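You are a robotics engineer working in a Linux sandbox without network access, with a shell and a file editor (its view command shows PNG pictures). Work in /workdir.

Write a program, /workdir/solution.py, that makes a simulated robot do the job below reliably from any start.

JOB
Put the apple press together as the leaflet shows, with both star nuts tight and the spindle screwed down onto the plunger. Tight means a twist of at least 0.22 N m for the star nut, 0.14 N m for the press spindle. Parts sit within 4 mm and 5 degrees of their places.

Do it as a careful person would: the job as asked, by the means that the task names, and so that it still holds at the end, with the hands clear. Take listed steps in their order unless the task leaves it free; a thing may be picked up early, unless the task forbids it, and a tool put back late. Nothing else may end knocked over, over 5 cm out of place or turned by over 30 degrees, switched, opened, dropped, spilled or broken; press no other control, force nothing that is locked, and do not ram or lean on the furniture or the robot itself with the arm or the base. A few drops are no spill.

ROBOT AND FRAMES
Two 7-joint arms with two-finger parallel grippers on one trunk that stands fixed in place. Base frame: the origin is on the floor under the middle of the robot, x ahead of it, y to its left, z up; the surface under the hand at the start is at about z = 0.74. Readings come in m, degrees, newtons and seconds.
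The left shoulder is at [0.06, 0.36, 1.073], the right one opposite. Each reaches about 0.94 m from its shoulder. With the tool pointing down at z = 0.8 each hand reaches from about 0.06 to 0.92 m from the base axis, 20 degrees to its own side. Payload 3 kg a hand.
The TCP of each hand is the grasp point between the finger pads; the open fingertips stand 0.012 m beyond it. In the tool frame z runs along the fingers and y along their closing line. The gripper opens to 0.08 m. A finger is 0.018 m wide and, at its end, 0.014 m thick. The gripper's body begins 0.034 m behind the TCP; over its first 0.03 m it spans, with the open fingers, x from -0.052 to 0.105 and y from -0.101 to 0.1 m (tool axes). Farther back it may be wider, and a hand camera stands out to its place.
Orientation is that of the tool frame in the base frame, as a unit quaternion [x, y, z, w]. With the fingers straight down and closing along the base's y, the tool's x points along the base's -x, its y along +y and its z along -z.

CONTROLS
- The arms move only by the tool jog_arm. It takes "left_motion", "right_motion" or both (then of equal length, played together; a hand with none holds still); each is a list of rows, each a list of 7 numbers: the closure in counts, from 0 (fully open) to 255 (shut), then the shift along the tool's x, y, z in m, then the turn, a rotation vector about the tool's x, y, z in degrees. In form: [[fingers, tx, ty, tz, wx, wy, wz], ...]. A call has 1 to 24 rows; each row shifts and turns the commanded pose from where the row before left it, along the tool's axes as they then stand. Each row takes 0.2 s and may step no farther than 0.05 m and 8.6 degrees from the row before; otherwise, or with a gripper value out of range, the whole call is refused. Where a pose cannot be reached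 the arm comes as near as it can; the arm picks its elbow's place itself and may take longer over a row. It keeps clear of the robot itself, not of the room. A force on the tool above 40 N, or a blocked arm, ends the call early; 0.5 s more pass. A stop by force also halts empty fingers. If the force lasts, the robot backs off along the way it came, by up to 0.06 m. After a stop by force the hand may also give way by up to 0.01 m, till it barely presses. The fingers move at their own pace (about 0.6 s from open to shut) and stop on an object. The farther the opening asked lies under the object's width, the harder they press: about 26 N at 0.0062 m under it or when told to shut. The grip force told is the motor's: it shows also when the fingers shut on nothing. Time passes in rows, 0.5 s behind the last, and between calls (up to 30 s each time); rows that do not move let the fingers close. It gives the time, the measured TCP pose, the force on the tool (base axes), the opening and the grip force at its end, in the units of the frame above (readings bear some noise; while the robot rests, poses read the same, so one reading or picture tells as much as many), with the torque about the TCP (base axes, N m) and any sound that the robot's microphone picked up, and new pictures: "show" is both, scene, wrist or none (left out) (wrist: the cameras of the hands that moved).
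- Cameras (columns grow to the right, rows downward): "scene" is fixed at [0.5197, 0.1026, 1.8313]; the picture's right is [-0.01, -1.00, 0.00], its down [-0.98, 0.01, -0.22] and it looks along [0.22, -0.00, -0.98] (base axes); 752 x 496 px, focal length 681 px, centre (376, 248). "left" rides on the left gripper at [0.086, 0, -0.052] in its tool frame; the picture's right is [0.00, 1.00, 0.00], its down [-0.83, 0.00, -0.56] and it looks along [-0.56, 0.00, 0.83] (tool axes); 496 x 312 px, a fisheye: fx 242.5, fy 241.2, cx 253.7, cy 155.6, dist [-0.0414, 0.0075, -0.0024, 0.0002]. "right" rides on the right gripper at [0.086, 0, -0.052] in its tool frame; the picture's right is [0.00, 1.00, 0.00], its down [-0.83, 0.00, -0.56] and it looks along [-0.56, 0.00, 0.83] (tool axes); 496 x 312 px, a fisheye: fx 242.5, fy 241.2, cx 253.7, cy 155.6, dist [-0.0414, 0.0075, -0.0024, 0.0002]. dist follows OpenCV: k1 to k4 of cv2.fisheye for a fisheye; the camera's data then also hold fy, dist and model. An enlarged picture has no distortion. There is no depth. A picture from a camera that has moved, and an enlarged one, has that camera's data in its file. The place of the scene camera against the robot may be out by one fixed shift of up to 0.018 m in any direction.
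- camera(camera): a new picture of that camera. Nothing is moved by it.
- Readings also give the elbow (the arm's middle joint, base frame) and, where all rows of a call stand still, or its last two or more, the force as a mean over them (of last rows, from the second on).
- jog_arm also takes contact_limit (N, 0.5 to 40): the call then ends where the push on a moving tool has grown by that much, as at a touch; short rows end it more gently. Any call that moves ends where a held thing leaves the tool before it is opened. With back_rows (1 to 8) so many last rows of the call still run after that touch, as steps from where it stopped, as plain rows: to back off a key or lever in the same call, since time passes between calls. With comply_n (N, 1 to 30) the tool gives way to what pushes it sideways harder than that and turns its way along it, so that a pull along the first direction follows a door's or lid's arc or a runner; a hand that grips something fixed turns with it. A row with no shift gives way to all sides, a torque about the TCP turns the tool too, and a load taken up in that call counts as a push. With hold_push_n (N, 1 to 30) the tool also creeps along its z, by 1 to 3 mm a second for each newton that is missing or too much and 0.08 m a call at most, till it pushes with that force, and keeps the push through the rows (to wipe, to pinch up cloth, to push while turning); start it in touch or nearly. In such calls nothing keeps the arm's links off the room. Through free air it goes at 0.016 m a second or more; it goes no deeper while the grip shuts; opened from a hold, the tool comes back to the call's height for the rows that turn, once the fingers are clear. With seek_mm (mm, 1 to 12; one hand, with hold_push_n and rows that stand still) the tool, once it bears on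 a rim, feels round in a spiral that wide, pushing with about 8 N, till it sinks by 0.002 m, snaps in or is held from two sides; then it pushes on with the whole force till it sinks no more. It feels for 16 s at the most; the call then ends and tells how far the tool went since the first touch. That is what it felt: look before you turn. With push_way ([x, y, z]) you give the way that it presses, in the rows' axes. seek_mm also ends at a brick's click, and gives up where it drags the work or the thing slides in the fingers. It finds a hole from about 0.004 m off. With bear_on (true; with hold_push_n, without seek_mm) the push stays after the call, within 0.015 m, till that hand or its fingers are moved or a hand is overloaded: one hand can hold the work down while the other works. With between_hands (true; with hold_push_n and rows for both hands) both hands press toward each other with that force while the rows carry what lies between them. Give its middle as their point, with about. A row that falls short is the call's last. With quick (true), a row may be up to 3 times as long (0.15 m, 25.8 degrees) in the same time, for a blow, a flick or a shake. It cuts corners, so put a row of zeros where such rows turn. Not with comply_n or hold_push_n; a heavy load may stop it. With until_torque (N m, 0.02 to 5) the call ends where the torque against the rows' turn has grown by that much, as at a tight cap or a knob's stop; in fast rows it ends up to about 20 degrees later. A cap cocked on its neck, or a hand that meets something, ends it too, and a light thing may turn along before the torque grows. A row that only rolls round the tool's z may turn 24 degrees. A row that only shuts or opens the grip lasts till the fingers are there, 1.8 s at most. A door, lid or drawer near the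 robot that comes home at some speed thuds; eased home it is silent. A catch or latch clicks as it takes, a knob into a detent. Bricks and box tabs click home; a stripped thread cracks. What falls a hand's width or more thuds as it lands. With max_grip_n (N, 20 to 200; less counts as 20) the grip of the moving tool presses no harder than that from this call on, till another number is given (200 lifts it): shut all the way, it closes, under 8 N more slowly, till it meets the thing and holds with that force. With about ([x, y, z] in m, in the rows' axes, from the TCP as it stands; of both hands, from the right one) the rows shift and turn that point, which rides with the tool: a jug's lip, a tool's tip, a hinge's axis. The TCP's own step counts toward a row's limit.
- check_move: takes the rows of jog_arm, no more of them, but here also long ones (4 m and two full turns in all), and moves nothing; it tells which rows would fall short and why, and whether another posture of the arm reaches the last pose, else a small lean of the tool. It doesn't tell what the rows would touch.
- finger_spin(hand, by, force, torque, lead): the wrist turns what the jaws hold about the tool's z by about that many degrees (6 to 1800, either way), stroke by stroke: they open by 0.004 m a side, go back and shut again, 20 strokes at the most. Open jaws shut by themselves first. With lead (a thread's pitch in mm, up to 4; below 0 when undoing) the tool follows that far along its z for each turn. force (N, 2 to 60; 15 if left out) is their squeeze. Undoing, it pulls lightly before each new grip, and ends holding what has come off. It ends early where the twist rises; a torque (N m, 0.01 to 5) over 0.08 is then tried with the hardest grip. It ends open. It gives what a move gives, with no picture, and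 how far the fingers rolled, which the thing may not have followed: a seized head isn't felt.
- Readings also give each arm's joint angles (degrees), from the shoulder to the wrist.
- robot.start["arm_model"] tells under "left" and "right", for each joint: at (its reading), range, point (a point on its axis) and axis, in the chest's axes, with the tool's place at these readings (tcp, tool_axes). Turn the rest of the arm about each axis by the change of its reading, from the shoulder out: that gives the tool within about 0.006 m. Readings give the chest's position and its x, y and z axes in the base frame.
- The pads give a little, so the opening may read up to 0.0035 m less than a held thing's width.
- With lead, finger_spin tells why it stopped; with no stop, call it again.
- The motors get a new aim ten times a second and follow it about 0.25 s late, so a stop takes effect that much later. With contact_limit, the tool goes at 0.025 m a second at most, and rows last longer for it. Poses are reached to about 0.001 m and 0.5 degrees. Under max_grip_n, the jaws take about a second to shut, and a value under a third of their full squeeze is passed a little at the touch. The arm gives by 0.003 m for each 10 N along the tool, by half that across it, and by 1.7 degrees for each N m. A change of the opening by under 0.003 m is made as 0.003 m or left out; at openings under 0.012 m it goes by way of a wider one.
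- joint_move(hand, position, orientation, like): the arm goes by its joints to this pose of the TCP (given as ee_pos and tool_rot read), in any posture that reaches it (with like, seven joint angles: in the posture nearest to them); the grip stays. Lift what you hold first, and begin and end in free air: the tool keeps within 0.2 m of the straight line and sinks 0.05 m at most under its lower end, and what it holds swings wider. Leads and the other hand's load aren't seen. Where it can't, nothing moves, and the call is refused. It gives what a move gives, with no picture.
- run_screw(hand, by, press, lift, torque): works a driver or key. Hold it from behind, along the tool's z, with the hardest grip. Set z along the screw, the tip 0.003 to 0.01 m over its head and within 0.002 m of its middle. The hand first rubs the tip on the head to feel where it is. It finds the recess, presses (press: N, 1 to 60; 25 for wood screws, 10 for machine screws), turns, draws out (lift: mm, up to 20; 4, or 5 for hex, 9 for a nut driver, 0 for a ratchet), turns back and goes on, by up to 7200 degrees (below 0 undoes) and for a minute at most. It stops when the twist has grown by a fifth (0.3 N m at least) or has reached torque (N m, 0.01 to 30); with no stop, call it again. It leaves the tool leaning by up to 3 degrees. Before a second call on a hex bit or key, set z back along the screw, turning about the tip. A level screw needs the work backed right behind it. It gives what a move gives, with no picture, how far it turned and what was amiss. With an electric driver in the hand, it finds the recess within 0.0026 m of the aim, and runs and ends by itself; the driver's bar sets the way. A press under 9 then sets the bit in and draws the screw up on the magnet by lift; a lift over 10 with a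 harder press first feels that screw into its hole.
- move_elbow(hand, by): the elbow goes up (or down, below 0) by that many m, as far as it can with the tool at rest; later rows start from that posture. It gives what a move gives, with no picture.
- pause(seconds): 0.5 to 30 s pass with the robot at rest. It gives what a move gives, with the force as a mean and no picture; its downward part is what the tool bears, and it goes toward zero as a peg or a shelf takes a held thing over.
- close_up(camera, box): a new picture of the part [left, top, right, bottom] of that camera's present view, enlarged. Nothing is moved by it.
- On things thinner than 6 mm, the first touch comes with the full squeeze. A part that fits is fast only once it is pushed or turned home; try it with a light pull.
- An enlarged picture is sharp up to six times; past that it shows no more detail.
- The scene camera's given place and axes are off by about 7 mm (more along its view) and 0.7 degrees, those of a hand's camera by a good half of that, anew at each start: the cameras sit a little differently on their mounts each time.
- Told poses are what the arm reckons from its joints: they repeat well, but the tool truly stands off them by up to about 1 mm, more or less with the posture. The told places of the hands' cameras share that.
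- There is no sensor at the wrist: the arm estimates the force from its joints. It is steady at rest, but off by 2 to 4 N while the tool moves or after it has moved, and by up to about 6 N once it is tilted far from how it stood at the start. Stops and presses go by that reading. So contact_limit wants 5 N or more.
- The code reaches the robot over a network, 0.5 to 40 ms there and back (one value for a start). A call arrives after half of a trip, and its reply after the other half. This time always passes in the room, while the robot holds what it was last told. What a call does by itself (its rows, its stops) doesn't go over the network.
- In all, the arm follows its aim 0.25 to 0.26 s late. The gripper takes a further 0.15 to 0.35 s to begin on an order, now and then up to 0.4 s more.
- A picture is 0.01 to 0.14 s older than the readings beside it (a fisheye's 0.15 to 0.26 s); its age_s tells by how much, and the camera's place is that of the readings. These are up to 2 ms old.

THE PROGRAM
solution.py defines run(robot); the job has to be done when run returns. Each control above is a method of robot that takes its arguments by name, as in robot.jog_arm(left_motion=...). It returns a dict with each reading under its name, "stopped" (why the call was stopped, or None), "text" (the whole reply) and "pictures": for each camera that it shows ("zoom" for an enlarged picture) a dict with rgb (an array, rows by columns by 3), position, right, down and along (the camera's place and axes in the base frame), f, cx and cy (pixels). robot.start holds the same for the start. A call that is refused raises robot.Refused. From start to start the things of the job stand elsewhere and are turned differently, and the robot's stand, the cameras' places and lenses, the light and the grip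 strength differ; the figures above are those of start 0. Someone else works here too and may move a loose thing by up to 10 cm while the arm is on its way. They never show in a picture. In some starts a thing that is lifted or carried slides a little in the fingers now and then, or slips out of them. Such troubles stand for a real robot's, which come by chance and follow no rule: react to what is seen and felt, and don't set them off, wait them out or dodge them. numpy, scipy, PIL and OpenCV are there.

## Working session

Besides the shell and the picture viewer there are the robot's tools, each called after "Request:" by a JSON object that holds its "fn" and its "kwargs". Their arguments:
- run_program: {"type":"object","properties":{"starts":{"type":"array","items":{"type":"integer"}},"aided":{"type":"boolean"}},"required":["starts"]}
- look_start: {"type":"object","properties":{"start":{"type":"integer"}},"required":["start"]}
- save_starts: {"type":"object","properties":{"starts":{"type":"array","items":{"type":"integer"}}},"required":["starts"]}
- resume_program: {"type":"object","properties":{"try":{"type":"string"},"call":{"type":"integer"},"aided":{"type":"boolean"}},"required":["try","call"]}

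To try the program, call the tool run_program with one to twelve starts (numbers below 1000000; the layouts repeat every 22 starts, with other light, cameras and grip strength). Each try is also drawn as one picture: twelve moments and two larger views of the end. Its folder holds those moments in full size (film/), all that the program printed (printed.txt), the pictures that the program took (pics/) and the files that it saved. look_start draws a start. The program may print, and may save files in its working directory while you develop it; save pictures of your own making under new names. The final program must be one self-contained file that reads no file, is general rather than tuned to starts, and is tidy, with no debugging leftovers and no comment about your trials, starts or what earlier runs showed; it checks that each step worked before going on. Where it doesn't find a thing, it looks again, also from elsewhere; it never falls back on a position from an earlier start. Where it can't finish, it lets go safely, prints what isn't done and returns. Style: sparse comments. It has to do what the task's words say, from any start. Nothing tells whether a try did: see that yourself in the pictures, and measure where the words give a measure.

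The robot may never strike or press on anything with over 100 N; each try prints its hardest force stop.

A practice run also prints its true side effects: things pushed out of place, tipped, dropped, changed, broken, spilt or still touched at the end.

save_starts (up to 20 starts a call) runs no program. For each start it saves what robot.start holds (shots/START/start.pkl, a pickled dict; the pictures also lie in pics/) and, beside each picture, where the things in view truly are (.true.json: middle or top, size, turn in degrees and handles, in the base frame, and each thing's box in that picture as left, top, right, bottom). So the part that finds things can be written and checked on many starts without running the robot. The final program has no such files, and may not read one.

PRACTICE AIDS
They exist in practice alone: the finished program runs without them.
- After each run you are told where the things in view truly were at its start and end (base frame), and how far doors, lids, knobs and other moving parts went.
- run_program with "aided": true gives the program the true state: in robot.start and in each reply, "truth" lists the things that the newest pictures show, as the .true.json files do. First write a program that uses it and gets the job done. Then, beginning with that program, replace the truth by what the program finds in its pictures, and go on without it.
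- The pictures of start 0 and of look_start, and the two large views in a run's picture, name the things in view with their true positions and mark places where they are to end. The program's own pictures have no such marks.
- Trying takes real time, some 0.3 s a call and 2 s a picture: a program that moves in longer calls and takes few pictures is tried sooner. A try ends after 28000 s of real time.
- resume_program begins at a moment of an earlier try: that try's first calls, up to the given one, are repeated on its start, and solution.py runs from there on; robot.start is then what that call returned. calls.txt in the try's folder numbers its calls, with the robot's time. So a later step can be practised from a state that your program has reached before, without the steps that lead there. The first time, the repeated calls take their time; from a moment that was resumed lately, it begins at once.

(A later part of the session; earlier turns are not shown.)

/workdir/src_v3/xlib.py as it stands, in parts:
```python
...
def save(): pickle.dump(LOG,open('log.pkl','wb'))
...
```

```bash
cd /workdir && ./build.sh final && cp solution.py final_v2.py && rm -rf src_v3 && cp -r src src_v3 && wc -l solution.py && python3 -m pyflakes solution.py 2>&1 | head; awk 'length>130' solution.py | wc -l; grep -n -E "open\(|pickle|truth|import " solution.py; sed -n 1,30p src/a_head.py; sed -n 118,236p src/e_arm.py
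```

```text
1807 solution.py
python3.13: No module named pyflakes
0
2:import collections
3:import functools
4:import itertools
5:import operator
7:import cv2
8:import numpy as np
9:from scipy.spatial.transform import Rotation
"""Assembles the apple press with two arms, guided by the wrist cameras."""
import collections
import functools
import itertools
import operator

import cv2
import numpy as np
from scipy.spatial.transform import Rotation

TABLE = 0.74
UP = np.array([0.0, 0.0, 1.0])
DOWN = np.diag([-1.0, 1.0, -1.0])
first = operator.itemgetter(0)


class Trouble(Exception):
    """A step did not work, but may be tried again."""


class GiveUp(Exception):
    """The job cannot be finished."""


# ---------------------------------------------------------------- geometry

def turn(vector):
    return cv2.Rodrigues(np.array(vector, float))[0]


    def follow(self, poses, **options):
        """Run through the poses; returns whether a touch or a twist ended that early."""
        poses = poses + poses[-1:] * 2
        while poses:
            batch, poses = poses[:24], poses[24:]
            reply = self.robot.jog_arm(**self.rows(batch), **options)
            self.read(reply)
            start, self.aim, self.shift = self.aim, batch[-1], None
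            if self.stopped or 'out of reach' in reply['text']:
                self.aim = self.pose
            self.carry()
            if 'left the tool' in self.stopped:
                self.rest()
                return True
            if self.stopped:
                if 'contact_limit' in options:
                    way = unit(batch[-1].p - start.p)
                    self.aim = Pose(start.p + way * (way @ (self.pose.p - start.p)), start.R)
                return True
            if self.aim is self.pose and (poses or norm(self.pose.p - batch[-1].p) > 0.003):
                raise Trouble(f'the {self.side} arm cannot reach that far')
        return False

    def carry(self):
        if not self.load:
            return
        if self.width < self.grasp.width * 0.4:
            part, self.load = self.load, None
            part.lose(self.pose @ self.grip)
            raise Trouble(f'the {part.name} slipped out of the {self.side} hand')
        self.load.pose = self.pose @ self.grip

    def move(self, goal, step=0.02, **options):
        return self.follow(self.sweep(self.aim, [], goal, step=step), **options)

    def feel(self, goal, step, limit=6):
        """Move gently; returns whether something is in the way. A single stop may be the force reading's noise."""
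        for attempt in range(8):
            before = self.pose.p
            if not self.move(goal, min(step, 0.002) if attempt else step, contact_limit=limit):
                return False
            if norm(self.pose.p - before) < 0.0012:
                break
        return True

    def arrive(self, goal):
        """After a move through free air: take out what the aim is off by."""
        for _ in range(2):
            if norm(self.pose.p - goal.p) < 0.002 and norm(rotvec(self.pose.R.T @ goal.R)) < 0.015:
                return
            self.rest()
            self.aim = self.pose
            if norm(self.pose.p - goal.p) > 0.015:
                break
            self.move(goal)
        if norm(self.pose.p - goal.p) > 0.005:
            raise Trouble(f'the {self.side} hand fell short of its goal')

    def settle(self, goal, point):
        """Bring a point of the tool to within a few tenths of a millimetre of where goal has it."""
        self.move(goal, 0.01)
        for _ in range(5):
            error = goal.at(point) - self.pose.at(point)
            if norm(error[:2]) < 0.0003 or norm(error) > 0.005:
                break
            self.move(self.aim.moved(error * [0.7, 0.7, 0.3]))
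        self.aim = Pose([*goal.p[:2], self.pose.p[2]], self.aim.R)

    @property
    def wound(self):
        return max(abs(self.joints[2]), abs(self.joints[4])) > 25

    def unwind(self):
        """Go back to the plain posture, elbow up, where the hand stands now."""
        like = [-heading(self.aim.p - self.shoulder), 0, 0, 130, 0, 60, 0]
        self.read(self.robot.joint_move(hand=self.side, position=self.aim.p.tolist(), like=[*map(float, like)],
                                        orientation=Rotation.from_matrix(self.aim.R).as_quat().tolist()))
        self.aim, self.shift = self.pose if self.stopped else self.aim, None

    def set_opening(self, opening, **options):
        self.opening = opening
        self.follow([self.aim], **options)

    def spin(self, pitch):
        """Screw a knob two turns on; returns whether it held against a firm twist."""
        self.read(self.robot.finger_spin(hand=self.side, by=720, force=20, torque=FIRM, lead=pitch))
        self.aim, self.shift, self.opening = self.pose, None, self.width
        return 'torque' in self.stopped or 'too hard' in self.stopped

    def wrench(self, back, angle, squeeze):
        """Roll back about a knob, grip it and turn it clockwise in one go, as far as the fingers hold."""
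        opening = self.opening
        self.follow([self.aim @ Pose(R=rz(-a)) for a in span(0, back, 8)])
        self.set_opening(0, max_grip_n=squeeze)
        self.follow([self.aim @ Pose(R=rz(a)) for a in span(0, angle, 4)])
        self.set_opening(opening, max_grip_n=FULL_GRIP)

    def rest(self, seconds=0.6):
        self.read(self.robot.pause(seconds=seconds))
        self.carry()

    def look(self, points, margin=0.03):
        """An enlarged picture around the points."""
        if self.shift is None:
            self.rest()
            self.shift = np.zeros(3)
        Q = (self.pose @ CAMERA).local(np.atleast_2d(points))
        angle = np.arctan2(norm(Q[:, :2]), Q[:, 2])
        uv = unit(Q[:, :2]) * (self.lens['f'] * angle * (1 + self.lens['dist'][0] * angle ** 2))[:, None]
        size = np.array(self.lens['rgb'].shape[1::-1])
        uv = np.clip(uv + [self.lens['cx'], self.lens['cy']], 0, size)
        half = np.clip(np.ptp(uv, axis=0).max() / 2 + margin * self.lens['f'] / norm(Q).mean(), 30, size.min() / 2 - 1)
        middle = np.clip((uv.min(0) + uv.max(0)) / 2, half, size - half)
        reply = self.robot.close_up(camera=self.side, box=[*map(float, middle - half), *map(float, middle + half)])
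        screens = self.other.links(self.other.pose, self.other.width)
        return View(reply['pictures']['zoom'], self.pose, self.width, self.mount, self.shift, screens)

    def look_ahead(self, margin):
        return self.look((self.pose @ CAMERA).at([0, 0, 0.4]), margin)
```

Request:
{"fn": "run_program", "kwargs": {"starts": [151,152,153,154,155,156,157,158,159,160,161]}}

```text
start 151: the program ran to its end; ended at 1485 s after 757 calls; force stops 0; side effects: none; picture: runs/055_start151/film.png
truly, at the start (base frame, m): juice dish middle [0.625, 0.365, 0.755], turned -94.0 degrees; slatted cage middle [0.827, 0.472, 0.782], turned -90.0 degrees; press plunger middle [0.838, 0.34, 0.798], turned -92.0 degrees; spacer tube middle [0.896, -0.148, 0.851], turned -125.0 degrees; spacer tube middle [0.858, -0.201, 0.851], turned -125.0 degrees; cross beam middle [0.622, -0.165, 0.755], turned -91.0 degrees; star nut middle [0.711, -0.145, 0.751], turned -69.0 degrees; star nut middle [0.697, -0.228, 0.751], turned -92.0 degrees; press spindle middle [0.809, -0.271, 0.792], turned -125.0 degrees; apple press base middle [0.77, 0.11, 0.832], turned -90.0 degrees; peg block middle [0.853, -0.21, 0.78], turned -125.0 degrees; leaflet middle [1.018, 0.394, 0.873], turned -85.0 degrees
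truly, at the end (base frame, m): juice dish middle [0.771, 0.11, 0.772], turned -134.0 degrees; slatted cage middle [0.77, 0.11, 0.803], turned -113.0 degrees; press plunger middle [0.77, 0.11, 0.824], turned -74.0 degrees; spacer tube middle [0.77, 0.007, 0.823], turned -105.0 degrees; spacer tube middle [0.77, 0.213, 0.823], turned -72.0 degrees; cross beam middle [0.77, 0.109, 0.905], turned -90.0 degrees; star nut middle [0.77, 0.213, 0.923], turned -81.0 degrees; star nut middle [0.77, 0.007, 0.923], turned -94.0 degrees; press spindle middle [0.77, 0.109, 0.93], turned -104.0 degrees
trouble: the juice dish slipped out of the left hand
trouble: the plunger has slid to the fingertips

start 152: the program ran to its end; ended at 1428 s after 728 calls; force stops 0; side effects: none; picture: runs/055_start152/film.png
truly, at the start (base frame, m): juice dish middle [0.688, 0.34, 0.755], turned -86.0 degrees; slatted cage middle [0.716, 0.503, 0.782], turned -85.0 degrees; press plunger middle [0.842, 0.346, 0.798], turned -96.0 degrees; spacer tube middle [0.816, -0.113, 0.851], turned -77.0 degrees; spacer tube middle [0.831, -0.177, 0.851], turned -77.0 degrees; cross beam middle [0.617, -0.187, 0.755], turned -111.0 degrees; star nut middle [0.728, -0.112, 0.751], turned -83.0 degrees; star nut middle [0.735, -0.195, 0.751], turned -79.0 degrees; press spindle middle [0.85, -0.259, 0.792], turned -77.0 degrees; peg block middle [0.833, -0.186, 0.78], turned -77.0 degrees
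truly, at the end (base frame, m): juice dish middle [0.77, 0.11, 0.772], turned -157.0 degrees; slatted cage middle [0.768, 0.11, 0.803], turned -113.0 degrees; press plunger middle [0.769, 0.11, 0.824], turned -74.0 degrees; spacer tube middle [0.769, 0.213, 0.823], turned -31.0 degrees; spacer tube middle [0.768, 0.007, 0.823], turned -61.0 degrees; cross beam middle [0.768, 0.109, 0.905], turned -90.0 degrees; star nut middle [0.769, 0.213, 0.923], turned -122.0 degrees; star nut middle [0.768, 0.007, 0.923], turned -78.0 degrees; press spindle middle [0.768, 0.109, 0.93], turned -31.0 degrees
trouble: the juice dish is not where it was
trouble: the plunger slipped out of the left hand

start 153: the program ran to its end; ended at 1442 s after 745 calls; force stops 0; side effects: none; picture: runs/055_start153/film.png
truly, at the start (base frame, m): juice dish middle [0.66, 0.342, 0.755], turned -93.0 degrees; slatted cage middle [0.66, 0.516, 0.782], turned -57.0 degrees; press plunger middle [0.829, 0.311, 0.798], turned -105.0 degrees; spacer tube middle [0.79, -0.095, 0.851], turned -75.0 degrees; spacer tube middle [0.807, -0.158, 0.851], turned -75.0 degrees; cross beam middle [0.621, -0.175, 0.755], turned -98.0 degrees; star nut middle [0.702, -0.106, 0.751], turned -114.0 degrees; star nut middle [0.702, -0.174, 0.751], turned -74.0 degrees; press spindle middle [0.829, -0.24, 0.792], turned -75.0 degrees
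truly, at the end (base frame, m): juice dish middle [0.77, 0.111, 0.772], turned -133.0 degrees; slatted cage middle [0.771, 0.11, 0.803], turned -84.0 degrees; press plunger middle [0.77, 0.109, 0.824], turned -103.0 degrees; spacer tube middle [0.77, 0.213, 0.823], turned -15.0 degrees; spacer tube middle [0.769, 0.007, 0.823], turned -76.0 degrees; cross beam middle [0.769, 0.109, 0.905], turned -90.0 degrees; star nut middle [0.77, 0.213, 0.923], turned -136.0 degrees; star nut middle [0.77, 0.007, 0.923], turned -77.0 degrees; press spindle middle [0.769, 0.109, 0.93], turned -53.0 degrees
trouble: the juice dish is not where it was
trouble: the spindle slipped out of the right hand

start 154: the program ran to its end; ended at 1330 s after 663 calls; force stops 0; side effects: none; picture: runs/055_start154/film.png
truly, at the start (base frame, m): juice dish middle [0.668, 0.342, 0.755], turned -94.0 degrees; slatted cage middle [0.823, 0.479, 0.782], turned -90.0 degrees; press plunger middle [0.824, 0.348, 0.798], turned -106.0 degrees; spacer tube middle [0.9, -0.151, 0.851], turned -114.0 degrees; spacer tube middle [0.873, -0.21, 0.851], turned -114.0 degrees; cross beam middle [0.616, -0.179, 0.755], turned -102.0 degrees; star nut middle [0.737, -0.125, 0.751], turned -65.0 degrees; star nut middle [0.706, -0.224, 0.751], turned -56.0 degrees; press spindle middle [0.839, -0.287, 0.792], turned -114.0 degrees; apple press base middle [0.77, 0.11, 0.832], turned -90.0 degrees
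truly, at the end (base frame, m): juice dish middle [0.77, 0.11, 0.772], turned -153.0 degrees; slatted cage middle [0.77, 0.109, 0.803], turned -103.0 degrees; press plunger middle [0.769, 0.11, 0.824], turned -123.0 degrees; spacer tube middle [0.769, 0.006, 0.823], turned -105.0 degrees; spacer tube middle [0.77, 0.213, 0.823], turned -93.0 degrees; cross beam middle [0.769, 0.11, 0.905], turned -90.0 degrees; star nut middle [0.77, 0.213, 0.923], turned -44.0 degrees; star nut middle [0.77, 0.007, 0.923], turned -61.0 degrees; press spindle middle [0.769, 0.11, 0.93], turned -93.0 degrees

start 155: the program ran to its end; ended at 1352 s after 669 calls; force stops 0; side effects: none; picture: runs/055_start155/film.png
truly, at the start (base frame, m): juice dish middle [0.618, 0.375, 0.755], turned -88.0 degrees; slatted cage middle [0.732, 0.541, 0.782], turned -98.0 degrees; press plunger middle [0.806, 0.402, 0.798], turned -84.0 degrees; spacer tube middle [0.881, -0.116, 0.851], turned -104.0 degrees; spacer tube middle [0.865, -0.179, 0.851], turned -104.0 degrees; cross beam middle [0.609, -0.123, 0.755], turned -113.0 degrees; star nut middle [0.712, -0.129, 0.751], turned -100.0 degrees; star nut middle [0.745, -0.236, 0.751], turned -57.0 degrees; press spindle middle [0.844, -0.262, 0.792], turned -104.0 degrees; apple press base middle [0.77, 0.11, 0.832], turned -90.0 degrees
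truly, at the end (base frame, m): juice dish middle [0.771, 0.11, 0.772], turned -147.0 degrees; slatted cage middle [0.77, 0.109, 0.803], turned -128.0 degrees; press plunger middle [0.77, 0.11, 0.824], turned -100.0 degrees; spacer tube middle [0.769, 0.007, 0.823], turned -89.0 degrees; spacer tube middle [0.77, 0.213, 0.823], turned -91.0 degrees; cross beam middle [0.769, 0.109, 0.905], turned -90.0 degrees; star nut middle [0.77, 0.213, 0.923], turned -124.0 degrees; star nut middle [0.769, 0.007, 0.923], turned -65.0 degrees; press spindle middle [0.769, 0.109, 0.93], turned -83.0 degrees

start 156: the program ran to its end; ended at 1508 s after 798 calls; force stops 0; side effects: none; picture: runs/055_start156/film.png
truly, at the start (base frame, m): juice dish middle [0.678, 0.337, 0.755], turned -89.0 degrees; slatted cage middle [0.779, 0.521, 0.782], turned -69.0 degrees; press plunger middle [0.841, 0.362, 0.798], turned -70.0 degrees; spacer tube middle [0.91, -0.096, 0.851], turned -111.0 degrees; spacer tube middle [0.887, -0.156, 0.851], turned -111.0 degrees; cross beam middle [0.62, -0.11, 0.755], turned -91.0 degrees; star nut middle [0.775, -0.155, 0.751], turned -91.0 degrees; star nut middle [0.689, -0.144, 0.751], turned -56.0 degrees; press spindle middle [0.856, -0.236, 0.792], turned -111.0 degrees; peg block middle [0.883, -0.166, 0.78], turned -111.0 degrees
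truly, at the end (base frame, m): juice dish middle [0.769, 0.109, 0.772], turned -147.0 degrees; slatted cage middle [0.77, 0.11, 0.803], turned -100.0 degrees; press plunger middle [0.769, 0.11, 0.824], turned -86.0 degrees; spacer tube middle [0.768, 0.007, 0.823], turned -106.0 degrees; spacer tube middle [0.77, 0.213, 0.823], turned -90.0 degrees; cross beam middle [0.769, 0.109, 0.905], turned -90.0 degrees; star nut middle [0.769, 0.007, 0.923], turned -137.0 degrees; star nut middle [0.77, 0.213, 0.923], turned -65.0 degrees; press spindle middle [0.769, 0.109, 0.93], turned -87.0 degrees
trouble: the juice dish slipped out of the left hand
trouble: the juice dish is not where it was
trouble: the star nut slipped out of the right hand

start 157: the program ran to its end; ended at 1449 s after 729 calls; force stops 0; side effects: none; picture: runs/055_start157/film.png
truly, at the start (base frame, m): juice dish middle [0.623, 0.341, 0.755], turned -94.0 degrees; slatted cage middle [0.839, 0.506, 0.782], turned -88.0 degrees; press plunger middle [0.787, 0.341, 0.798], turned -105.0 degrees; spacer tube middle [0.813, -0.123, 0.851], turned -94.0 degrees; spacer tube middle [0.809, -0.188, 0.851], turned -94.0 degrees; cross beam middle [0.627, -0.103, 0.755], turned -91.0 degrees; star nut middle [0.709, -0.089, 0.751], turned -75.0 degrees; star nut middle [0.695, -0.175, 0.751], turned -93.0 degrees; press spindle middle [0.804, -0.273, 0.792], turned -94.0 degrees; peg block middle [0.808, -0.198, 0.78], turned -94.0 degrees; apple press base middle [0.77, 0.11, 0.832], turned -90.0 degrees
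truly, at the end (base frame, m): juice dish middle [0.771, 0.109, 0.772], turned -161.0 degrees; slatted cage middle [0.771, 0.11, 0.803], turned -109.0 degrees; press plunger middle [0.77, 0.111, 0.824], turned 180.0 degrees; spacer tube middle [0.77, 0.213, 0.823], turned -46.0 degrees; spacer tube middle [0.769, 0.007, 0.823], turned -79.0 degrees; cross beam middle [0.769, 0.109, 0.905], turned -90.0 degrees; star nut middle [0.77, 0.213, 0.923], turned -124.0 degrees; star nut middle [0.769, 0.007, 0.923], turned -107.0 degrees; press spindle middle [0.769, 0.109, 0.93], turned -94.0 degrees
trouble: the juice dish slipped out of the right hand

start 158: the program ran to its end; ended at 1336 s after 652 calls; force stops 0; side effects: none; picture: runs/055_start158/film.png
truly, at the start (base frame, m): juice dish middle [0.64, 0.338, 0.755], turned -87.0 degrees; slatted cage middle [0.816, 0.489, 0.782], turned -121.0 degrees; press plunger middle [0.827, 0.315, 0.798], turned -89.0 degrees; spacer tube middle [0.793, -0.113, 0.851], turned -69.0 degrees; spacer tube middle [0.817, -0.173, 0.851], turned -69.0 degrees; cross beam middle [0.596, -0.08, 0.755], turned -77.0 degrees; star nut middle [0.699, -0.071, 0.751], turned -66.0 degrees; star nut middle [0.686, -0.171, 0.751], turned -88.0 degrees; press spindle middle [0.848, -0.252, 0.792], turned -69.0 degrees; apple press base middle [0.77, 0.11, 0.832], turned -90.0 degrees; peg block middle [0.821, -0.183, 0.78], turned -69.0 degrees
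truly, at the end (base frame, m): juice dish middle [0.77, 0.11, 0.772], turned -129.0 degrees; slatted cage middle [0.77, 0.11, 0.803], turned -136.0 degrees; press plunger middle [0.769, 0.109, 0.824], turned -59.0 degrees; spacer tube middle [0.77, 0.213, 0.823], turned -15.0 degrees; spacer tube middle [0.77, 0.007, 0.823], turned -61.0 degrees; cross beam middle [0.769, 0.109, 0.905], turned -90.0 degrees; star nut middle [0.77, 0.213, 0.923], turned -167.0 degrees; star nut middle [0.769, 0.007, 0.923], turned -94.0 degrees; press spindle middle [0.769, 0.109, 0.93], turned -31.0 degrees

start 159: the program ran to its end; ended at 1342 s after 681 calls; force stops 0; side effects: none; picture: runs/055_start159/film.png
truly, at the start (base frame, m): juice dish middle [0.659, 0.337, 0.755], turned -85.0 degrees; slatted cage middle [0.788, 0.511, 0.782], turned -80.0 degrees; press plunger middle [0.853, 0.326, 0.798], turned -107.0 degrees; spacer tube middle [0.804, -0.094, 0.851], turned -84.0 degrees; spacer tube middle [0.811, -0.159, 0.851], turned -84.0 degrees; cross beam middle [0.595, -0.146, 0.755], turned -74.0 degrees; star nut middle [0.699, -0.138, 0.751], turned -119.0 degrees; star nut middle [0.69, -0.204, 0.751], turned -95.0 degrees; press spindle middle [0.82, -0.243, 0.792], turned -84.0 degrees; peg block middle [0.812, -0.169, 0.78], turned -84.0 degrees; apple press base middle [0.77, 0.11, 0.832], turned -90.0 degrees
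truly, at the end (base frame, m): juice dish middle [0.77, 0.11, 0.772], turned -147.0 degrees; slatted cage middle [0.77, 0.109, 0.803], turned -95.0 degrees; press plunger middle [0.769, 0.109, 0.824], turned -92.0 degrees; spacer tube middle [0.771, 0.213, 0.823], turned -31.0 degrees; spacer tube middle [0.769, 0.007, 0.823], turned -77.0 degrees; cross beam middle [0.768, 0.109, 0.905], turned -91.0 degrees; star nut middle [0.77, 0.213, 0.923], turned -131.0 degrees; star nut middle [0.768, 0.007, 0.923], turned -87.0 degrees; press spindle middle [0.768, 0.109, 0.93], turned -81.0 degrees

start 160: the program ran to its end; ended at 1500 s after 776 calls; force stops 0; side effects: none; picture: runs/055_start160/film.png
truly, at the start (base frame, m): juice dish middle [0.66, 0.35, 0.755], turned -90.0 degrees; slatted cage middle [0.807, 0.542, 0.782], turned -63.0 degrees; press plunger middle [0.836, 0.385, 0.798], turned -81.0 degrees; spacer tube middle [0.87, -0.159, 0.851], turned -115.0 degrees; spacer tube middle [0.843, -0.218, 0.851], turned -115.0 degrees; cross beam middle [0.609, -0.125, 0.755], turned -107.0 degrees; star nut middle [0.788, -0.072, 0.751], turned -128.0 degrees; star nut middle [0.719, -0.126, 0.751], turned -97.0 degrees; press spindle middle [0.807, -0.295, 0.792], turned -115.0 degrees; apple press base middle [0.77, 0.11, 0.832], turned -90.0 degrees
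truly, at the end (base frame, m): juice dish middle [0.769, 0.11, 0.772], turned -147.0 degrees; slatted cage middle [0.768, 0.11, 0.803], turned -97.0 degrees; press plunger middle [0.769, 0.11, 0.824], turned -132.0 degrees; spacer tube middle [0.77, 0.213, 0.823], turned -118.0 degrees; spacer tube middle [0.767, 0.007, 0.823], turned -83.0 degrees; cross beam middle [0.769, 0.109, 0.905], turned -91.0 degrees; star nut middle [0.767, 0.006, 0.923], turned -180.0 degrees; star nut middle [0.77, 0.212, 0.923], turned -119.0 degrees; press spindle middle [0.769, 0.109, 0.93], turned -87.0 degrees
trouble: no free way for the right hand

start 161: the program ran to its end; ended at 1427 s after 716 calls; force stops 0; side effects: none; picture: runs/055_start161/film.png
truly, at the start (base frame, m): juice dish middle [0.639, 0.339, 0.755], turned -89.0 degrees; slatted cage middle [0.662, 0.52, 0.782], turned -60.0 degrees; press plunger middle [0.824, 0.354, 0.798], turned -76.0 degrees; spacer tube middle [0.884, -0.126, 0.851], turned -125.0 degrees; spacer tube middle [0.846, -0.178, 0.851], turned -125.0 degrees; cross beam middle [0.616, -0.148, 0.755], turned -84.0 degrees; star nut middle [0.691, -0.093, 0.751], turned -69.0 degrees; star nut middle [0.704, -0.166, 0.751], turned -81.0 degrees; press spindle middle [0.797, -0.248, 0.792], turned -125.0 degrees; peg block middle [0.841, -0.187, 0.78], turned -125.0 degrees
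truly, at the end (base frame, m): juice dish middle [0.769, 0.111, 0.772], turned -133.0 degrees; slatted cage middle [0.769, 0.11, 0.803], turned -93.0 degrees; press plunger middle [0.77, 0.11, 0.824], turned -145.0 degrees; spacer tube middle [0.769, 0.007, 0.823], turned -105.0 degrees; spacer tube middle [0.77, 0.213, 0.823], turned -74.0 degrees; cross beam middle [0.768, 0.109, 0.905], turned -90.0 degrees; star nut middle [0.77, 0.213, 0.923], turned -95.0 degrees; star nut middle [0.769, 0.007, 0.923], turned -78.0 degrees; press spindle middle [0.768, 0.109, 0.93], turned -105.0 degrees
trouble: the plunger slipped out of the left hand
```

View /workdir/runs/055_start160/film.png

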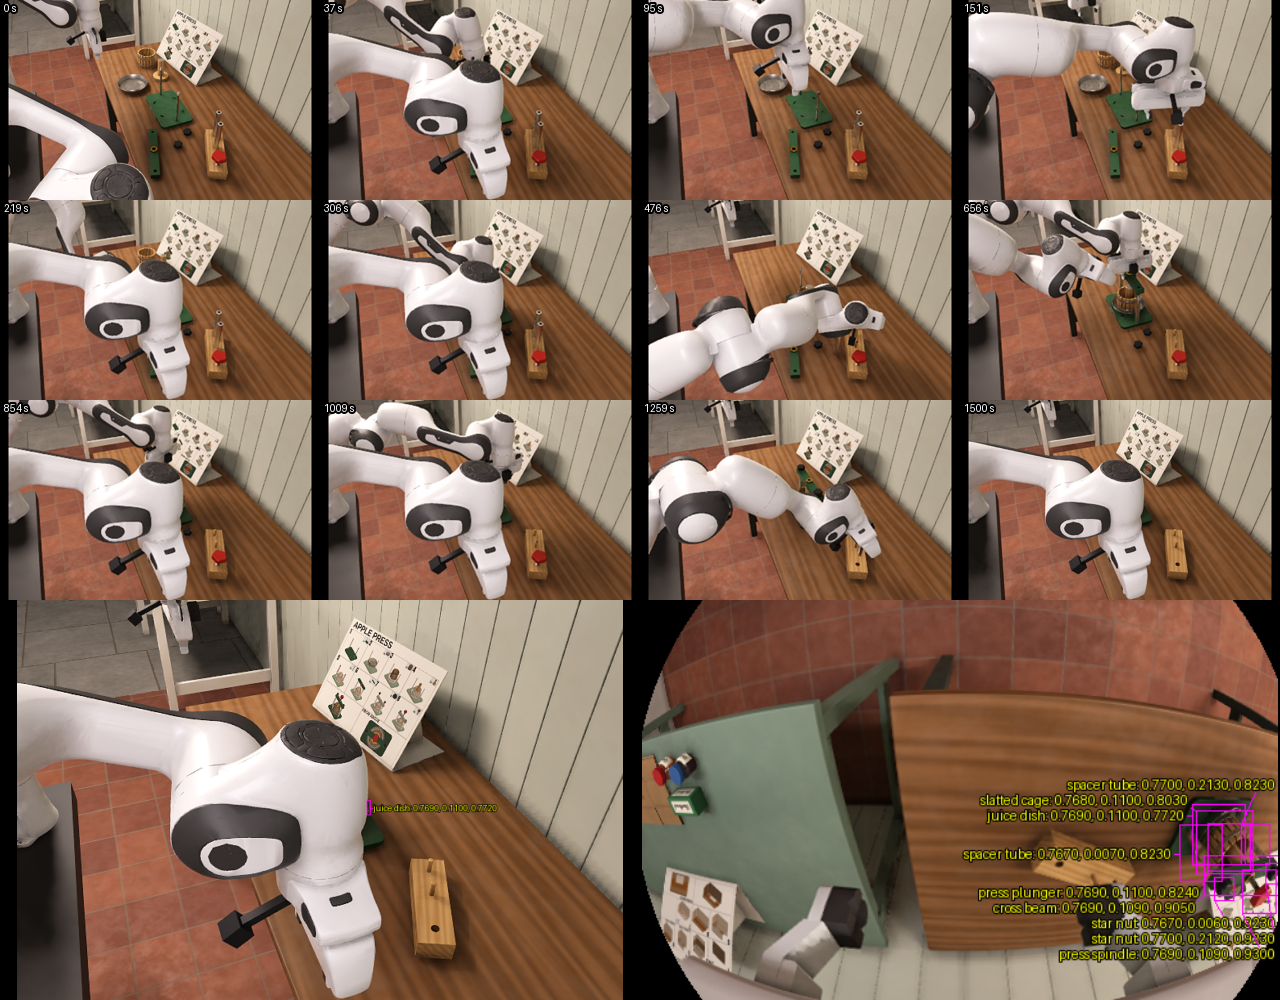

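```bash
cd /workdir/runs/055_start160 && ls . film && cat printed.txt && grep -n -E "finger_spin" calls.txt | cut -c1-200
```

```text
.:
calls.txt
film
film.png
pics
printed.txt
solution.py

film:
00_0s.png
01_37s.png
02_95s.png
03_151s.png
04_219s.png
05_306s.png
06_476s.png
07_656s.png
08_854s.png
09_1009s.png
10_1259s.png
11_1500s.png
trouble: no free way for the right hand
573:573 798.4 s finger_spin
577:577 854.3 s finger_spin
581:581 910.3 s finger_spin
585:585 926.5 s finger_spin
654:654 1066.9 s finger_spin
658:658 1123.3 s finger_spin
662:662 1179.5 s finger_spin
666:666 1195.7 s finger_spin
751:751 1356.5 s finger_spin
755:755 1411.2 s finger_spin
759:759 1465.9 s finger_spin
763:763 1481.4 s finger_spin
```

```bash
cd /workdir && python3 - <<'EOF'
import glob
from PIL import Image
W=320
ims=[]
for s in (151,153,156,160):
    f=sorted(glob.glob(f'runs/055_start{s}/pics/*.png'))
    print(s,len(f),f[-1])
    for k in (-8,-7,-6,-1):
        im=Image.open(f[k]).convert('RGB'); im.thumbnail((W,W)); ims.append(im)
M=Image.new('RGB',(4*W,4*W))
for i,im in enumerate(ims): M.paste(im,((i%4)*W,(i//4)*W))
M.resize((1100,1100)).save('v/end055.png')
EOF
```

```text
151 165 runs/055_start151/pics/811_zoom.png
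153 162 runs/055_start153/pics/798_zoom.png
156 176 runs/055_start156/pics/852_zoom.png
160 177 runs/055_start160/pics/831_zoom.png
```

View /workdir/v/end055.png

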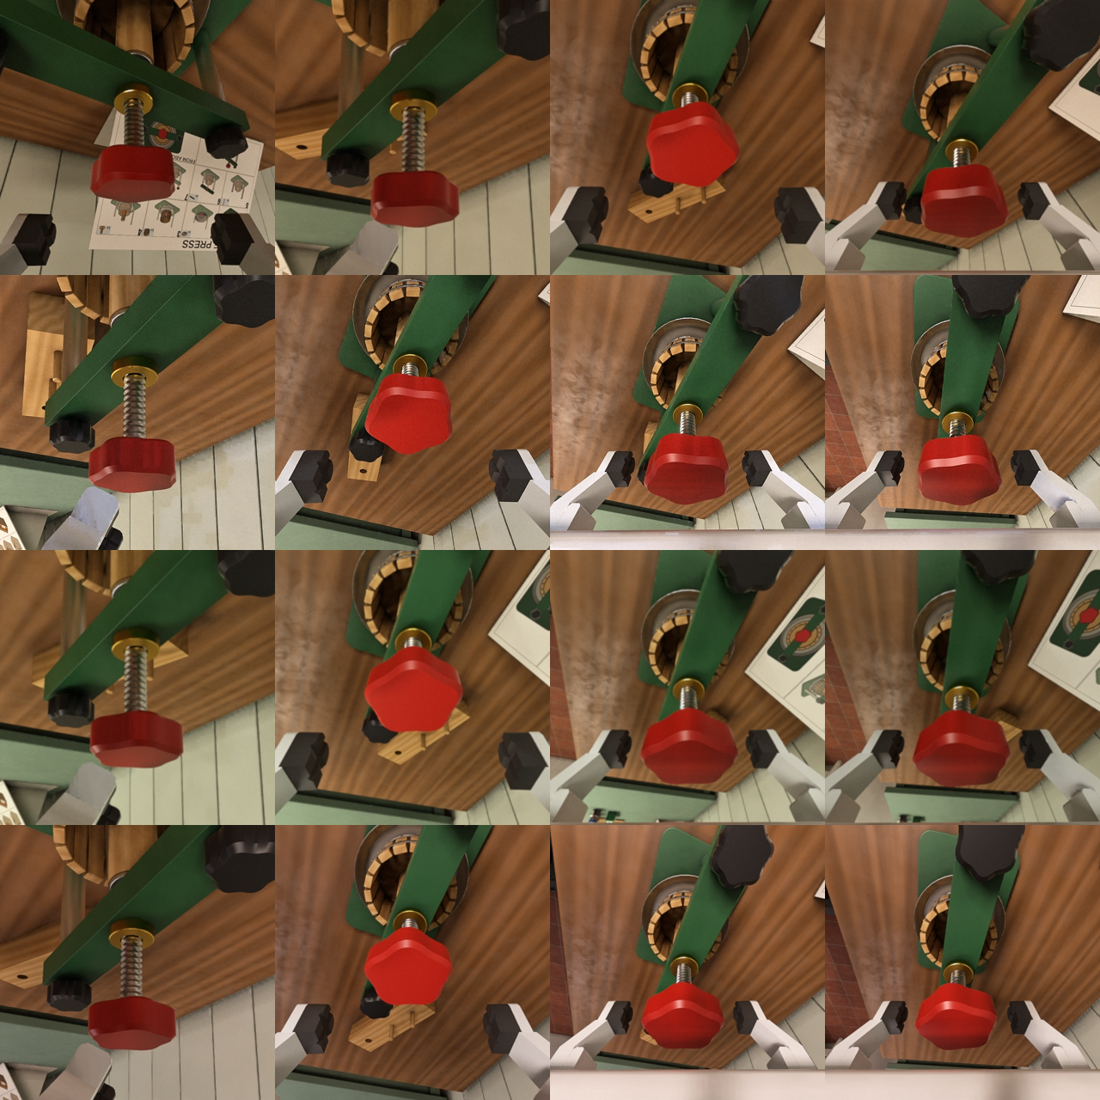

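Request:
{"fn": "run_program", "kwargs": {"starts": [162,163,164,165,166,167,168,169,170,171,172]}}

```text
start 162: the program ran to its end; ended at 1429 s after 735 calls; force stops 0; side effects: none; picture: runs/056_start162/film.png
truly, at the start (base frame, m): juice dish middle [0.629, 0.343, 0.755], turned -87.0 degrees; slatted cage middle [0.764, 0.522, 0.782], turned -81.0 degrees; press plunger middle [0.82, 0.377, 0.798], turned -91.0 degrees; spacer tube middle [0.797, -0.15, 0.851], turned -86.0 degrees; spacer tube middle [0.802, -0.214, 0.851], turned -86.0 degrees; cross beam middle [0.638, -0.209, 0.755], turned -84.0 degrees; star nut middle [0.722, -0.112, 0.751], turned -102.0 degrees; star nut middle [0.709, -0.209, 0.751], turned -82.0 degrees; press spindle middle [0.809, -0.299, 0.792], turned -86.0 degrees; apple press base middle [0.77, 0.11, 0.832], turned -90.0 degrees; peg block middle [0.803, -0.224, 0.78], turned -86.0 degrees
truly, at the end (base frame, m): juice dish middle [0.77, 0.11, 0.772], turned -130.0 degrees; slatted cage middle [0.771, 0.11, 0.803], turned -95.0 degrees; press plunger middle [0.771, 0.111, 0.824], turned -168.0 degrees; spacer tube middle [0.769, 0.213, 0.823], turned -30.0 degrees; spacer tube middle [0.769, 0.007, 0.823], turned -77.0 degrees; cross beam middle [0.769, 0.109, 0.905], turned -90.0 degrees; star nut middle [0.77, 0.213, 0.923], turned -153.0 degrees; star nut middle [0.77, 0.007, 0.923], turned -74.0 degrees; press spindle middle [0.769, 0.109, 0.93], turned -91.0 degrees

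start 163: the program ran to its end; ended at 1561 s after 793 calls; force stops 0; side effects: none; picture: runs/056_start163/film.png
truly, at the start (base frame, m): juice dish middle [0.636, 0.333, 0.755], turned -91.0 degrees; slatted cage middle [0.71, 0.534, 0.782], turned -117.0 degrees; press plunger middle [0.794, 0.366, 0.798], turned -74.0 degrees; spacer tube middle [0.822, -0.078, 0.851], turned -82.0 degrees; spacer tube middle [0.831, -0.143, 0.851], turned -82.0 degrees; cross beam middle [0.58, -0.144, 0.755], turned -99.0 degrees; star nut middle [0.672, -0.073, 0.751], turned -98.0 degrees; star nut middle [0.667, -0.243, 0.751], turned -96.0 degrees; press spindle middle [0.843, -0.227, 0.792], turned -82.0 degrees
truly, at the end (base frame, m): juice dish middle [0.771, 0.11, 0.772], turned -136.0 degrees; slatted cage middle [0.77, 0.11, 0.803], turned -146.0 degrees; press plunger middle [0.77, 0.111, 0.824], turned -59.0 degrees; spacer tube middle [0.769, 0.213, 0.823], turned -55.0 degrees; spacer tube middle [0.769, 0.007, 0.823], turned -77.0 degrees; cross beam middle [0.77, 0.109, 0.905], turned -90.0 degrees; star nut middle [0.77, 0.007, 0.923], turned -105.0 degrees; star nut middle [0.77, 0.213, 0.923], turned -91.0 degrees; press spindle middle [0.77, 0.109, 0.93], turned -82.0 degrees
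trouble: the star nut slipped out of the left hand
trouble: the star nut is not where it was

start 164: the program ran to its end; ended at 1388 s after 687 calls; force stops 0; side effects: none; picture: runs/056_start164/film.png
truly, at the start (base frame, m): juice dish middle [0.63, 0.382, 0.755], turned -89.0 degrees; slatted cage middle [0.798, 0.523, 0.782], turned -108.0 degrees; press plunger middle [0.783, 0.341, 0.798], turned -111.0 degrees; spacer tube middle [0.784, -0.079, 0.851], turned -90.0 degrees; spacer tube middle [0.785, -0.144, 0.851], turned -90.0 degrees; cross beam middle [0.621, -0.215, 0.755], turned -97.0 degrees; star nut middle [0.703, -0.083, 0.751], turned -96.0 degrees; star nut middle [0.7, -0.234, 0.751], turned -96.0 degrees; press spindle middle [0.786, -0.229, 0.792], turned -90.0 degrees; apple press base middle [0.77, 0.11, 0.832], turned -90.0 degrees; peg block middle [0.785, -0.154, 0.78], turned -90.0 degrees
truly, at the end (base frame, m): juice dish middle [0.77, 0.109, 0.772], turned -146.0 degrees; slatted cage middle [0.77, 0.11, 0.803], turned -135.0 degrees; press plunger middle [0.77, 0.11, 0.824], turned -96.0 degrees; spacer tube middle [0.77, 0.213, 0.823], turned -29.0 degrees; spacer tube middle [0.769, 0.007, 0.823], turned -91.0 degrees; cross beam middle [0.769, 0.11, 0.905], turned -90.0 degrees; star nut middle [0.77, 0.213, 0.923], turned -132.0 degrees; star nut middle [0.77, 0.007, 0.923], turned -89.0 degrees; press spindle middle [0.769, 0.11, 0.93], turned -81.0 degrees

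start 165: the program ran to its end; ended at 1530 s after 813 calls; force stops 0; side effects: none; picture: runs/056_start165/film.png
truly, at the start (base frame, m): juice dish middle [0.66, 0.345, 0.755], turned -91.0 degrees; slatted cage middle [0.685, 0.524, 0.782], turned -64.0 degrees; press plunger middle [0.807, 0.384, 0.798], turned -89.0 degrees; spacer tube middle [0.802, -0.084, 0.851], turned -86.0 degrees; spacer tube middle [0.807, -0.149, 0.851], turned -86.0 degrees; cross beam middle [0.59, -0.186, 0.755], turned -103.0 degrees; star nut middle [0.679, -0.15, 0.751], turned -129.0 degrees; star nut middle [0.688, -0.237, 0.751], turned -68.0 degrees; press spindle middle [0.813, -0.234, 0.792], turned -86.0 degrees; apple press base middle [0.77, 0.11, 0.832], turned -90.0 degrees; peg block middle [0.808, -0.159, 0.78], turned -86.0 degrees
truly, at the end (base frame, m): juice dish middle [0.769, 0.11, 0.772], turned -147.0 degrees; slatted cage middle [0.769, 0.109, 0.803], turned -97.0 degrees; press plunger middle [0.769, 0.109, 0.824], turned -75.0 degrees; spacer tube middle [0.77, 0.213, 0.823], turned -30.0 degrees; spacer tube middle [0.768, 0.007, 0.823], turned -77.0 degrees; cross beam middle [0.768, 0.109, 0.905], turned -90.0 degrees; star nut middle [0.77, 0.213, 0.923], turned -140.0 degrees; star nut middle [0.768, 0.007, 0.923], turned 11.0 degrees; press spindle middle [0.768, 0.109, 0.93], turned -83.0 degrees
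trouble: the star nut slipped out of the right hand

start 166: the program ran to its end; ended at 1333 s after 674 calls; force stops 0; side effects: none; picture: runs/056_start166/film.png
truly, at the start (base frame, m): juice dish middle [0.626, 0.368, 0.755], turned -94.0 degrees; slatted cage middle [0.823, 0.508, 0.782], turned -92.0 degrees; press plunger middle [0.816, 0.304, 0.798], turned -97.0 degrees; spacer tube middle [0.792, -0.134, 0.851], turned -94.0 degrees; spacer tube middle [0.787, -0.199, 0.851], turned -94.0 degrees; cross beam middle [0.611, -0.16, 0.755], turned -75.0 degrees; star nut middle [0.708, -0.058, 0.751], turned -94.0 degrees; star nut middle [0.699, -0.178, 0.751], turned -100.0 degrees; press spindle middle [0.781, -0.284, 0.792], turned -94.0 degrees; apple press base middle [0.77, 0.11, 0.832], turned -90.0 degrees; peg block middle [0.786, -0.209, 0.78], turned -94.0 degrees
truly, at the end (base frame, m): juice dish middle [0.77, 0.11, 0.772], turned -154.0 degrees; slatted cage middle [0.77, 0.11, 0.803], turned -121.0 degrees; press plunger middle [0.77, 0.111, 0.824], turned -98.0 degrees; spacer tube middle [0.769, 0.213, 0.823], turned -48.0 degrees; spacer tube middle [0.769, 0.007, 0.823], turned -88.0 degrees; cross beam middle [0.768, 0.11, 0.905], turned -90.0 degrees; star nut middle [0.77, 0.213, 0.923], turned -101.0 degrees; star nut middle [0.769, 0.007, 0.923], turned -86.0 degrees; press spindle middle [0.768, 0.11, 0.93], turned -96.0 degrees

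start 167: the program ran to its end; ended at 1408 s after 707 calls; force stops 0; side effects: none; picture: runs/056_start167/film.png
truly, at the start (base frame, m): juice dish middle [0.629, 0.349, 0.755], turned -95.0 degrees; slatted cage middle [0.795, 0.538, 0.782], turned -81.0 degrees; press plunger middle [0.802, 0.393, 0.798], turned -109.0 degrees; spacer tube middle [0.817, -0.148, 0.851], turned -79.0 degrees; spacer tube middle [0.83, -0.212, 0.851], turned -79.0 degrees; cross beam middle [0.576, -0.055, 0.755], turned -83.0 degrees; star nut middle [0.673, -0.053, 0.751], turned -84.0 degrees; star nut middle [0.727, -0.217, 0.751], turned -82.0 degrees; press spindle middle [0.846, -0.296, 0.792], turned -79.0 degrees; peg block middle [0.832, -0.222, 0.78], turned -79.0 degrees; apple press base middle [0.77, 0.11, 0.832], turned -90.0 degrees
truly, at the end (base frame, m): juice dish middle [0.769, 0.109, 0.772], turned -142.0 degrees; slatted cage middle [0.769, 0.109, 0.803], turned -107.0 degrees; press plunger middle [0.77, 0.109, 0.824], turned -95.0 degrees; spacer tube middle [0.766, 0.006, 0.823], turned -62.0 degrees; spacer tube middle [0.771, 0.211, 0.823], turned -91.0 degrees; cross beam middle [0.768, 0.109, 0.905], turned -91.0 degrees; star nut middle [0.77, 0.212, 0.923], turned -93.0 degrees; star nut middle [0.766, 0.006, 0.923], turned -95.0 degrees; press spindle middle [0.768, 0.109, 0.93], turned -33.0 degrees

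start 168: the program ran to its end; ended at 1401 s after 710 calls; force stops 0; side effects: none; picture: runs/056_start168/film.png
truly, at the start (base frame, m): juice dish middle [0.628, 0.358, 0.755], turned -93.0 degrees; slatted cage middle [0.807, 0.503, 0.782], turned -51.0 degrees; press plunger middle [0.796, 0.321, 0.798], turned -86.0 degrees; spacer tube middle [0.829, -0.117, 0.851], turned -101.0 degrees; spacer tube middle [0.817, -0.18, 0.851], turned -101.0 degrees; cross beam middle [0.613, -0.085, 0.755], turned -80.0 degrees; star nut middle [0.716, -0.066, 0.751], turned -118.0 degrees; star nut middle [0.707, -0.248, 0.751], turned -115.0 degrees; press spindle middle [0.802, -0.264, 0.792], turned -101.0 degrees; peg block middle [0.815, -0.19, 0.78], turned -101.0 degrees
truly, at the end (base frame, m): juice dish middle [0.77, 0.11, 0.772], turned -138.0 degrees; slatted cage middle [0.77, 0.11, 0.803], turned -69.0 degrees; press plunger middle [0.769, 0.11, 0.824], turned -72.0 degrees; spacer tube middle [0.77, 0.212, 0.823], turned -121.0 degrees; spacer tube middle [0.769, 0.007, 0.823], turned -81.0 degrees; cross beam middle [0.769, 0.109, 0.905], turned -90.0 degrees; star nut middle [0.769, 0.213, 0.923], turned -61.0 degrees; star nut middle [0.77, 0.007, 0.923], turned -122.0 degrees; press spindle middle [0.769, 0.109, 0.93], turned -94.0 degrees
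trouble: the cross beam has slid to the fingertips

start 169: the program ran to its end; ended at 1488 s after 776 calls; force stops 0; side effects: none; picture: runs/056_start169/film.png
truly, at the start (base frame, m): juice dish middle [0.661, 0.332, 0.755], turned -90.0 degrees; slatted cage middle [0.83, 0.504, 0.782], turned -70.0 degrees; press plunger middle [0.838, 0.333, 0.798], turned -111.0 degrees; spacer tube middle [0.865, -0.102, 0.851], turned -111.0 degrees; spacer tube middle [0.842, -0.163, 0.851], turned -111.0 degrees; cross beam middle [0.631, -0.194, 0.755], turned -95.0 degrees; star nut middle [0.698, -0.141, 0.751], turned -104.0 degrees; star nut middle [0.707, -0.249, 0.751], turned -91.0 degrees; press spindle middle [0.813, -0.243, 0.792], turned -111.0 degrees; peg block middle [0.839, -0.173, 0.78], turned -111.0 degrees; apple press base middle [0.77, 0.11, 0.832], turned -90.0 degrees
truly, at the end (base frame, m): juice dish middle [0.767, 0.111, 0.772], turned -134.0 degrees; slatted cage middle [0.768, 0.11, 0.803], turned -57.0 degrees; press plunger middle [0.767, 0.109, 0.824], turned -98.0 degrees; spacer tube middle [0.765, 0.006, 0.823], turned -107.0 degrees; spacer tube middle [0.769, 0.212, 0.823], turned -92.0 degrees; cross beam middle [0.767, 0.109, 0.905], turned -91.0 degrees; star nut middle [0.769, 0.212, 0.923], turned -110.0 degrees; star nut middle [0.765, 0.006, 0.923], turned -93.0 degrees; press spindle middle [0.767, 0.109, 0.93], turned -93.0 degrees
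trouble: the cage is not where it was
trouble: the star nut has slid to the fingertips
trouble: the star nut does not take its thread

start 170: the program ran to its end; ended at 1375 s after 706 calls; force stops 0; side effects: none; picture: runs/056_start170/film.png
truly, at the start (base frame, m): juice dish middle [0.628, 0.338, 0.755], turned -84.0 degrees; slatted cage middle [0.71, 0.537, 0.782], turned -71.0 degrees; press plunger middle [0.795, 0.302, 0.798], turned -101.0 degrees; spacer tube middle [0.821, -0.144, 0.851], turned -91.0 degrees; spacer tube middle [0.82, -0.209, 0.851], turned -91.0 degrees; cross beam middle [0.616, -0.151, 0.755], turned -92.0 degrees; star nut middle [0.75, -0.051, 0.751], turned -91.0 degrees; star nut middle [0.737, -0.118, 0.751], turned -87.0 degrees; press spindle middle [0.818, -0.294, 0.792], turned -91.0 degrees; apple press base middle [0.77, 0.11, 0.832], turned -90.0 degrees
truly, at the end (base frame, m): juice dish middle [0.77, 0.111, 0.772], turned -124.0 degrees; slatted cage middle [0.769, 0.11, 0.803], turned -97.0 degrees; press plunger middle [0.769, 0.11, 0.824], turned -72.0 degrees; spacer tube middle [0.77, 0.213, 0.823], turned -121.0 degrees; spacer tube middle [0.769, 0.007, 0.823], turned -76.0 degrees; cross beam middle [0.769, 0.109, 0.905], turned -90.0 degrees; star nut middle [0.769, 0.007, 0.923], turned -173.0 degrees; star nut middle [0.77, 0.213, 0.923], turned -128.0 degrees; press spindle middle [0.769, 0.109, 0.93], turned -80.0 degrees

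start 171: the program ran to its end; ended at 1422 s after 710 calls; force stops 0; side effects: none; picture: runs/056_start171/film.png
truly, at the start (base frame, m): juice dish middle [0.66, 0.35, 0.755], turned -90.0 degrees; slatted cage middle [0.81, 0.517, 0.782], turned -102.0 degrees; press plunger middle [0.847, 0.308, 0.798], turned -91.0 degrees; spacer tube middle [0.81, -0.084, 0.851], turned -71.0 degrees; spacer tube middle [0.831, -0.145, 0.851], turned -71.0 degrees; cross beam middle [0.587, -0.125, 0.755], turned -81.0 degrees; star nut middle [0.688, -0.14, 0.751], turned -96.0 degrees; star nut middle [0.706, -0.207, 0.751], turned -102.0 degrees; press spindle middle [0.858, -0.226, 0.792], turned -71.0 degrees; apple press base middle [0.77, 0.11, 0.832], turned -90.0 degrees
truly, at the end (base frame, m): juice dish middle [0.769, 0.11, 0.772], turned -146.0 degrees; slatted cage middle [0.77, 0.11, 0.803], turned -126.0 degrees; press plunger middle [0.771, 0.111, 0.824], turned -136.0 degrees; spacer tube middle [0.769, 0.213, 0.823], turned -14.0 degrees; spacer tube middle [0.769, 0.008, 0.823], turned -60.0 degrees; cross beam middle [0.769, 0.109, 0.905], turned -90.0 degrees; star nut middle [0.769, 0.213, 0.923], turned -124.0 degrees; star nut middle [0.77, 0.007, 0.923], turned -109.0 degrees; press spindle middle [0.769, 0.109, 0.93], turned -42.0 degrees
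trouble: the spindle slipped out of the right hand

start 172: the program ran to its end; ended at 1336 s after 671 calls; force stops 0; side effects: none; picture: runs/056_start172/film.png
truly, at the start (base frame, m): juice dish middle [0.652, 0.347, 0.755], turned -88.0 degrees; slatted cage middle [0.816, 0.514, 0.782], turned -97.0 degrees; press plunger middle [0.82, 0.346, 0.798], turned -98.0 degrees; spacer tube middle [0.81, -0.118, 0.851], turned -94.0 degrees; spacer tube middle [0.805, -0.183, 0.851], turned -94.0 degrees; cross beam middle [0.603, -0.087, 0.755], turned -74.0 degrees; star nut middle [0.693, -0.155, 0.751], turned -78.0 degrees; star nut middle [0.707, -0.259, 0.751], turned -91.0 degrees; press spindle middle [0.799, -0.268, 0.792], turned -94.0 degrees; peg block middle [0.804, -0.193, 0.78], turned -94.0 degrees; apple press base middle [0.77, 0.11, 0.832], turned -90.0 degrees
truly, at the end (base frame, m): juice dish middle [0.77, 0.11, 0.772], turned -146.0 degrees; slatted cage middle [0.769, 0.11, 0.803], turned -129.0 degrees; press plunger middle [0.769, 0.11, 0.824], turned -113.0 degrees; spacer tube middle [0.769, 0.213, 0.823], turned -46.0 degrees; spacer tube middle [0.769, 0.007, 0.823], turned -90.0 degrees; cross beam middle [0.769, 0.109, 0.905], turned -90.0 degrees; star nut middle [0.769, 0.213, 0.923], turned -92.0 degrees; star nut middle [0.769, 0.007, 0.923], turned -93.0 degrees; press spindle middle [0.769, 0.109, 0.93], turned -93.0 degrees
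```

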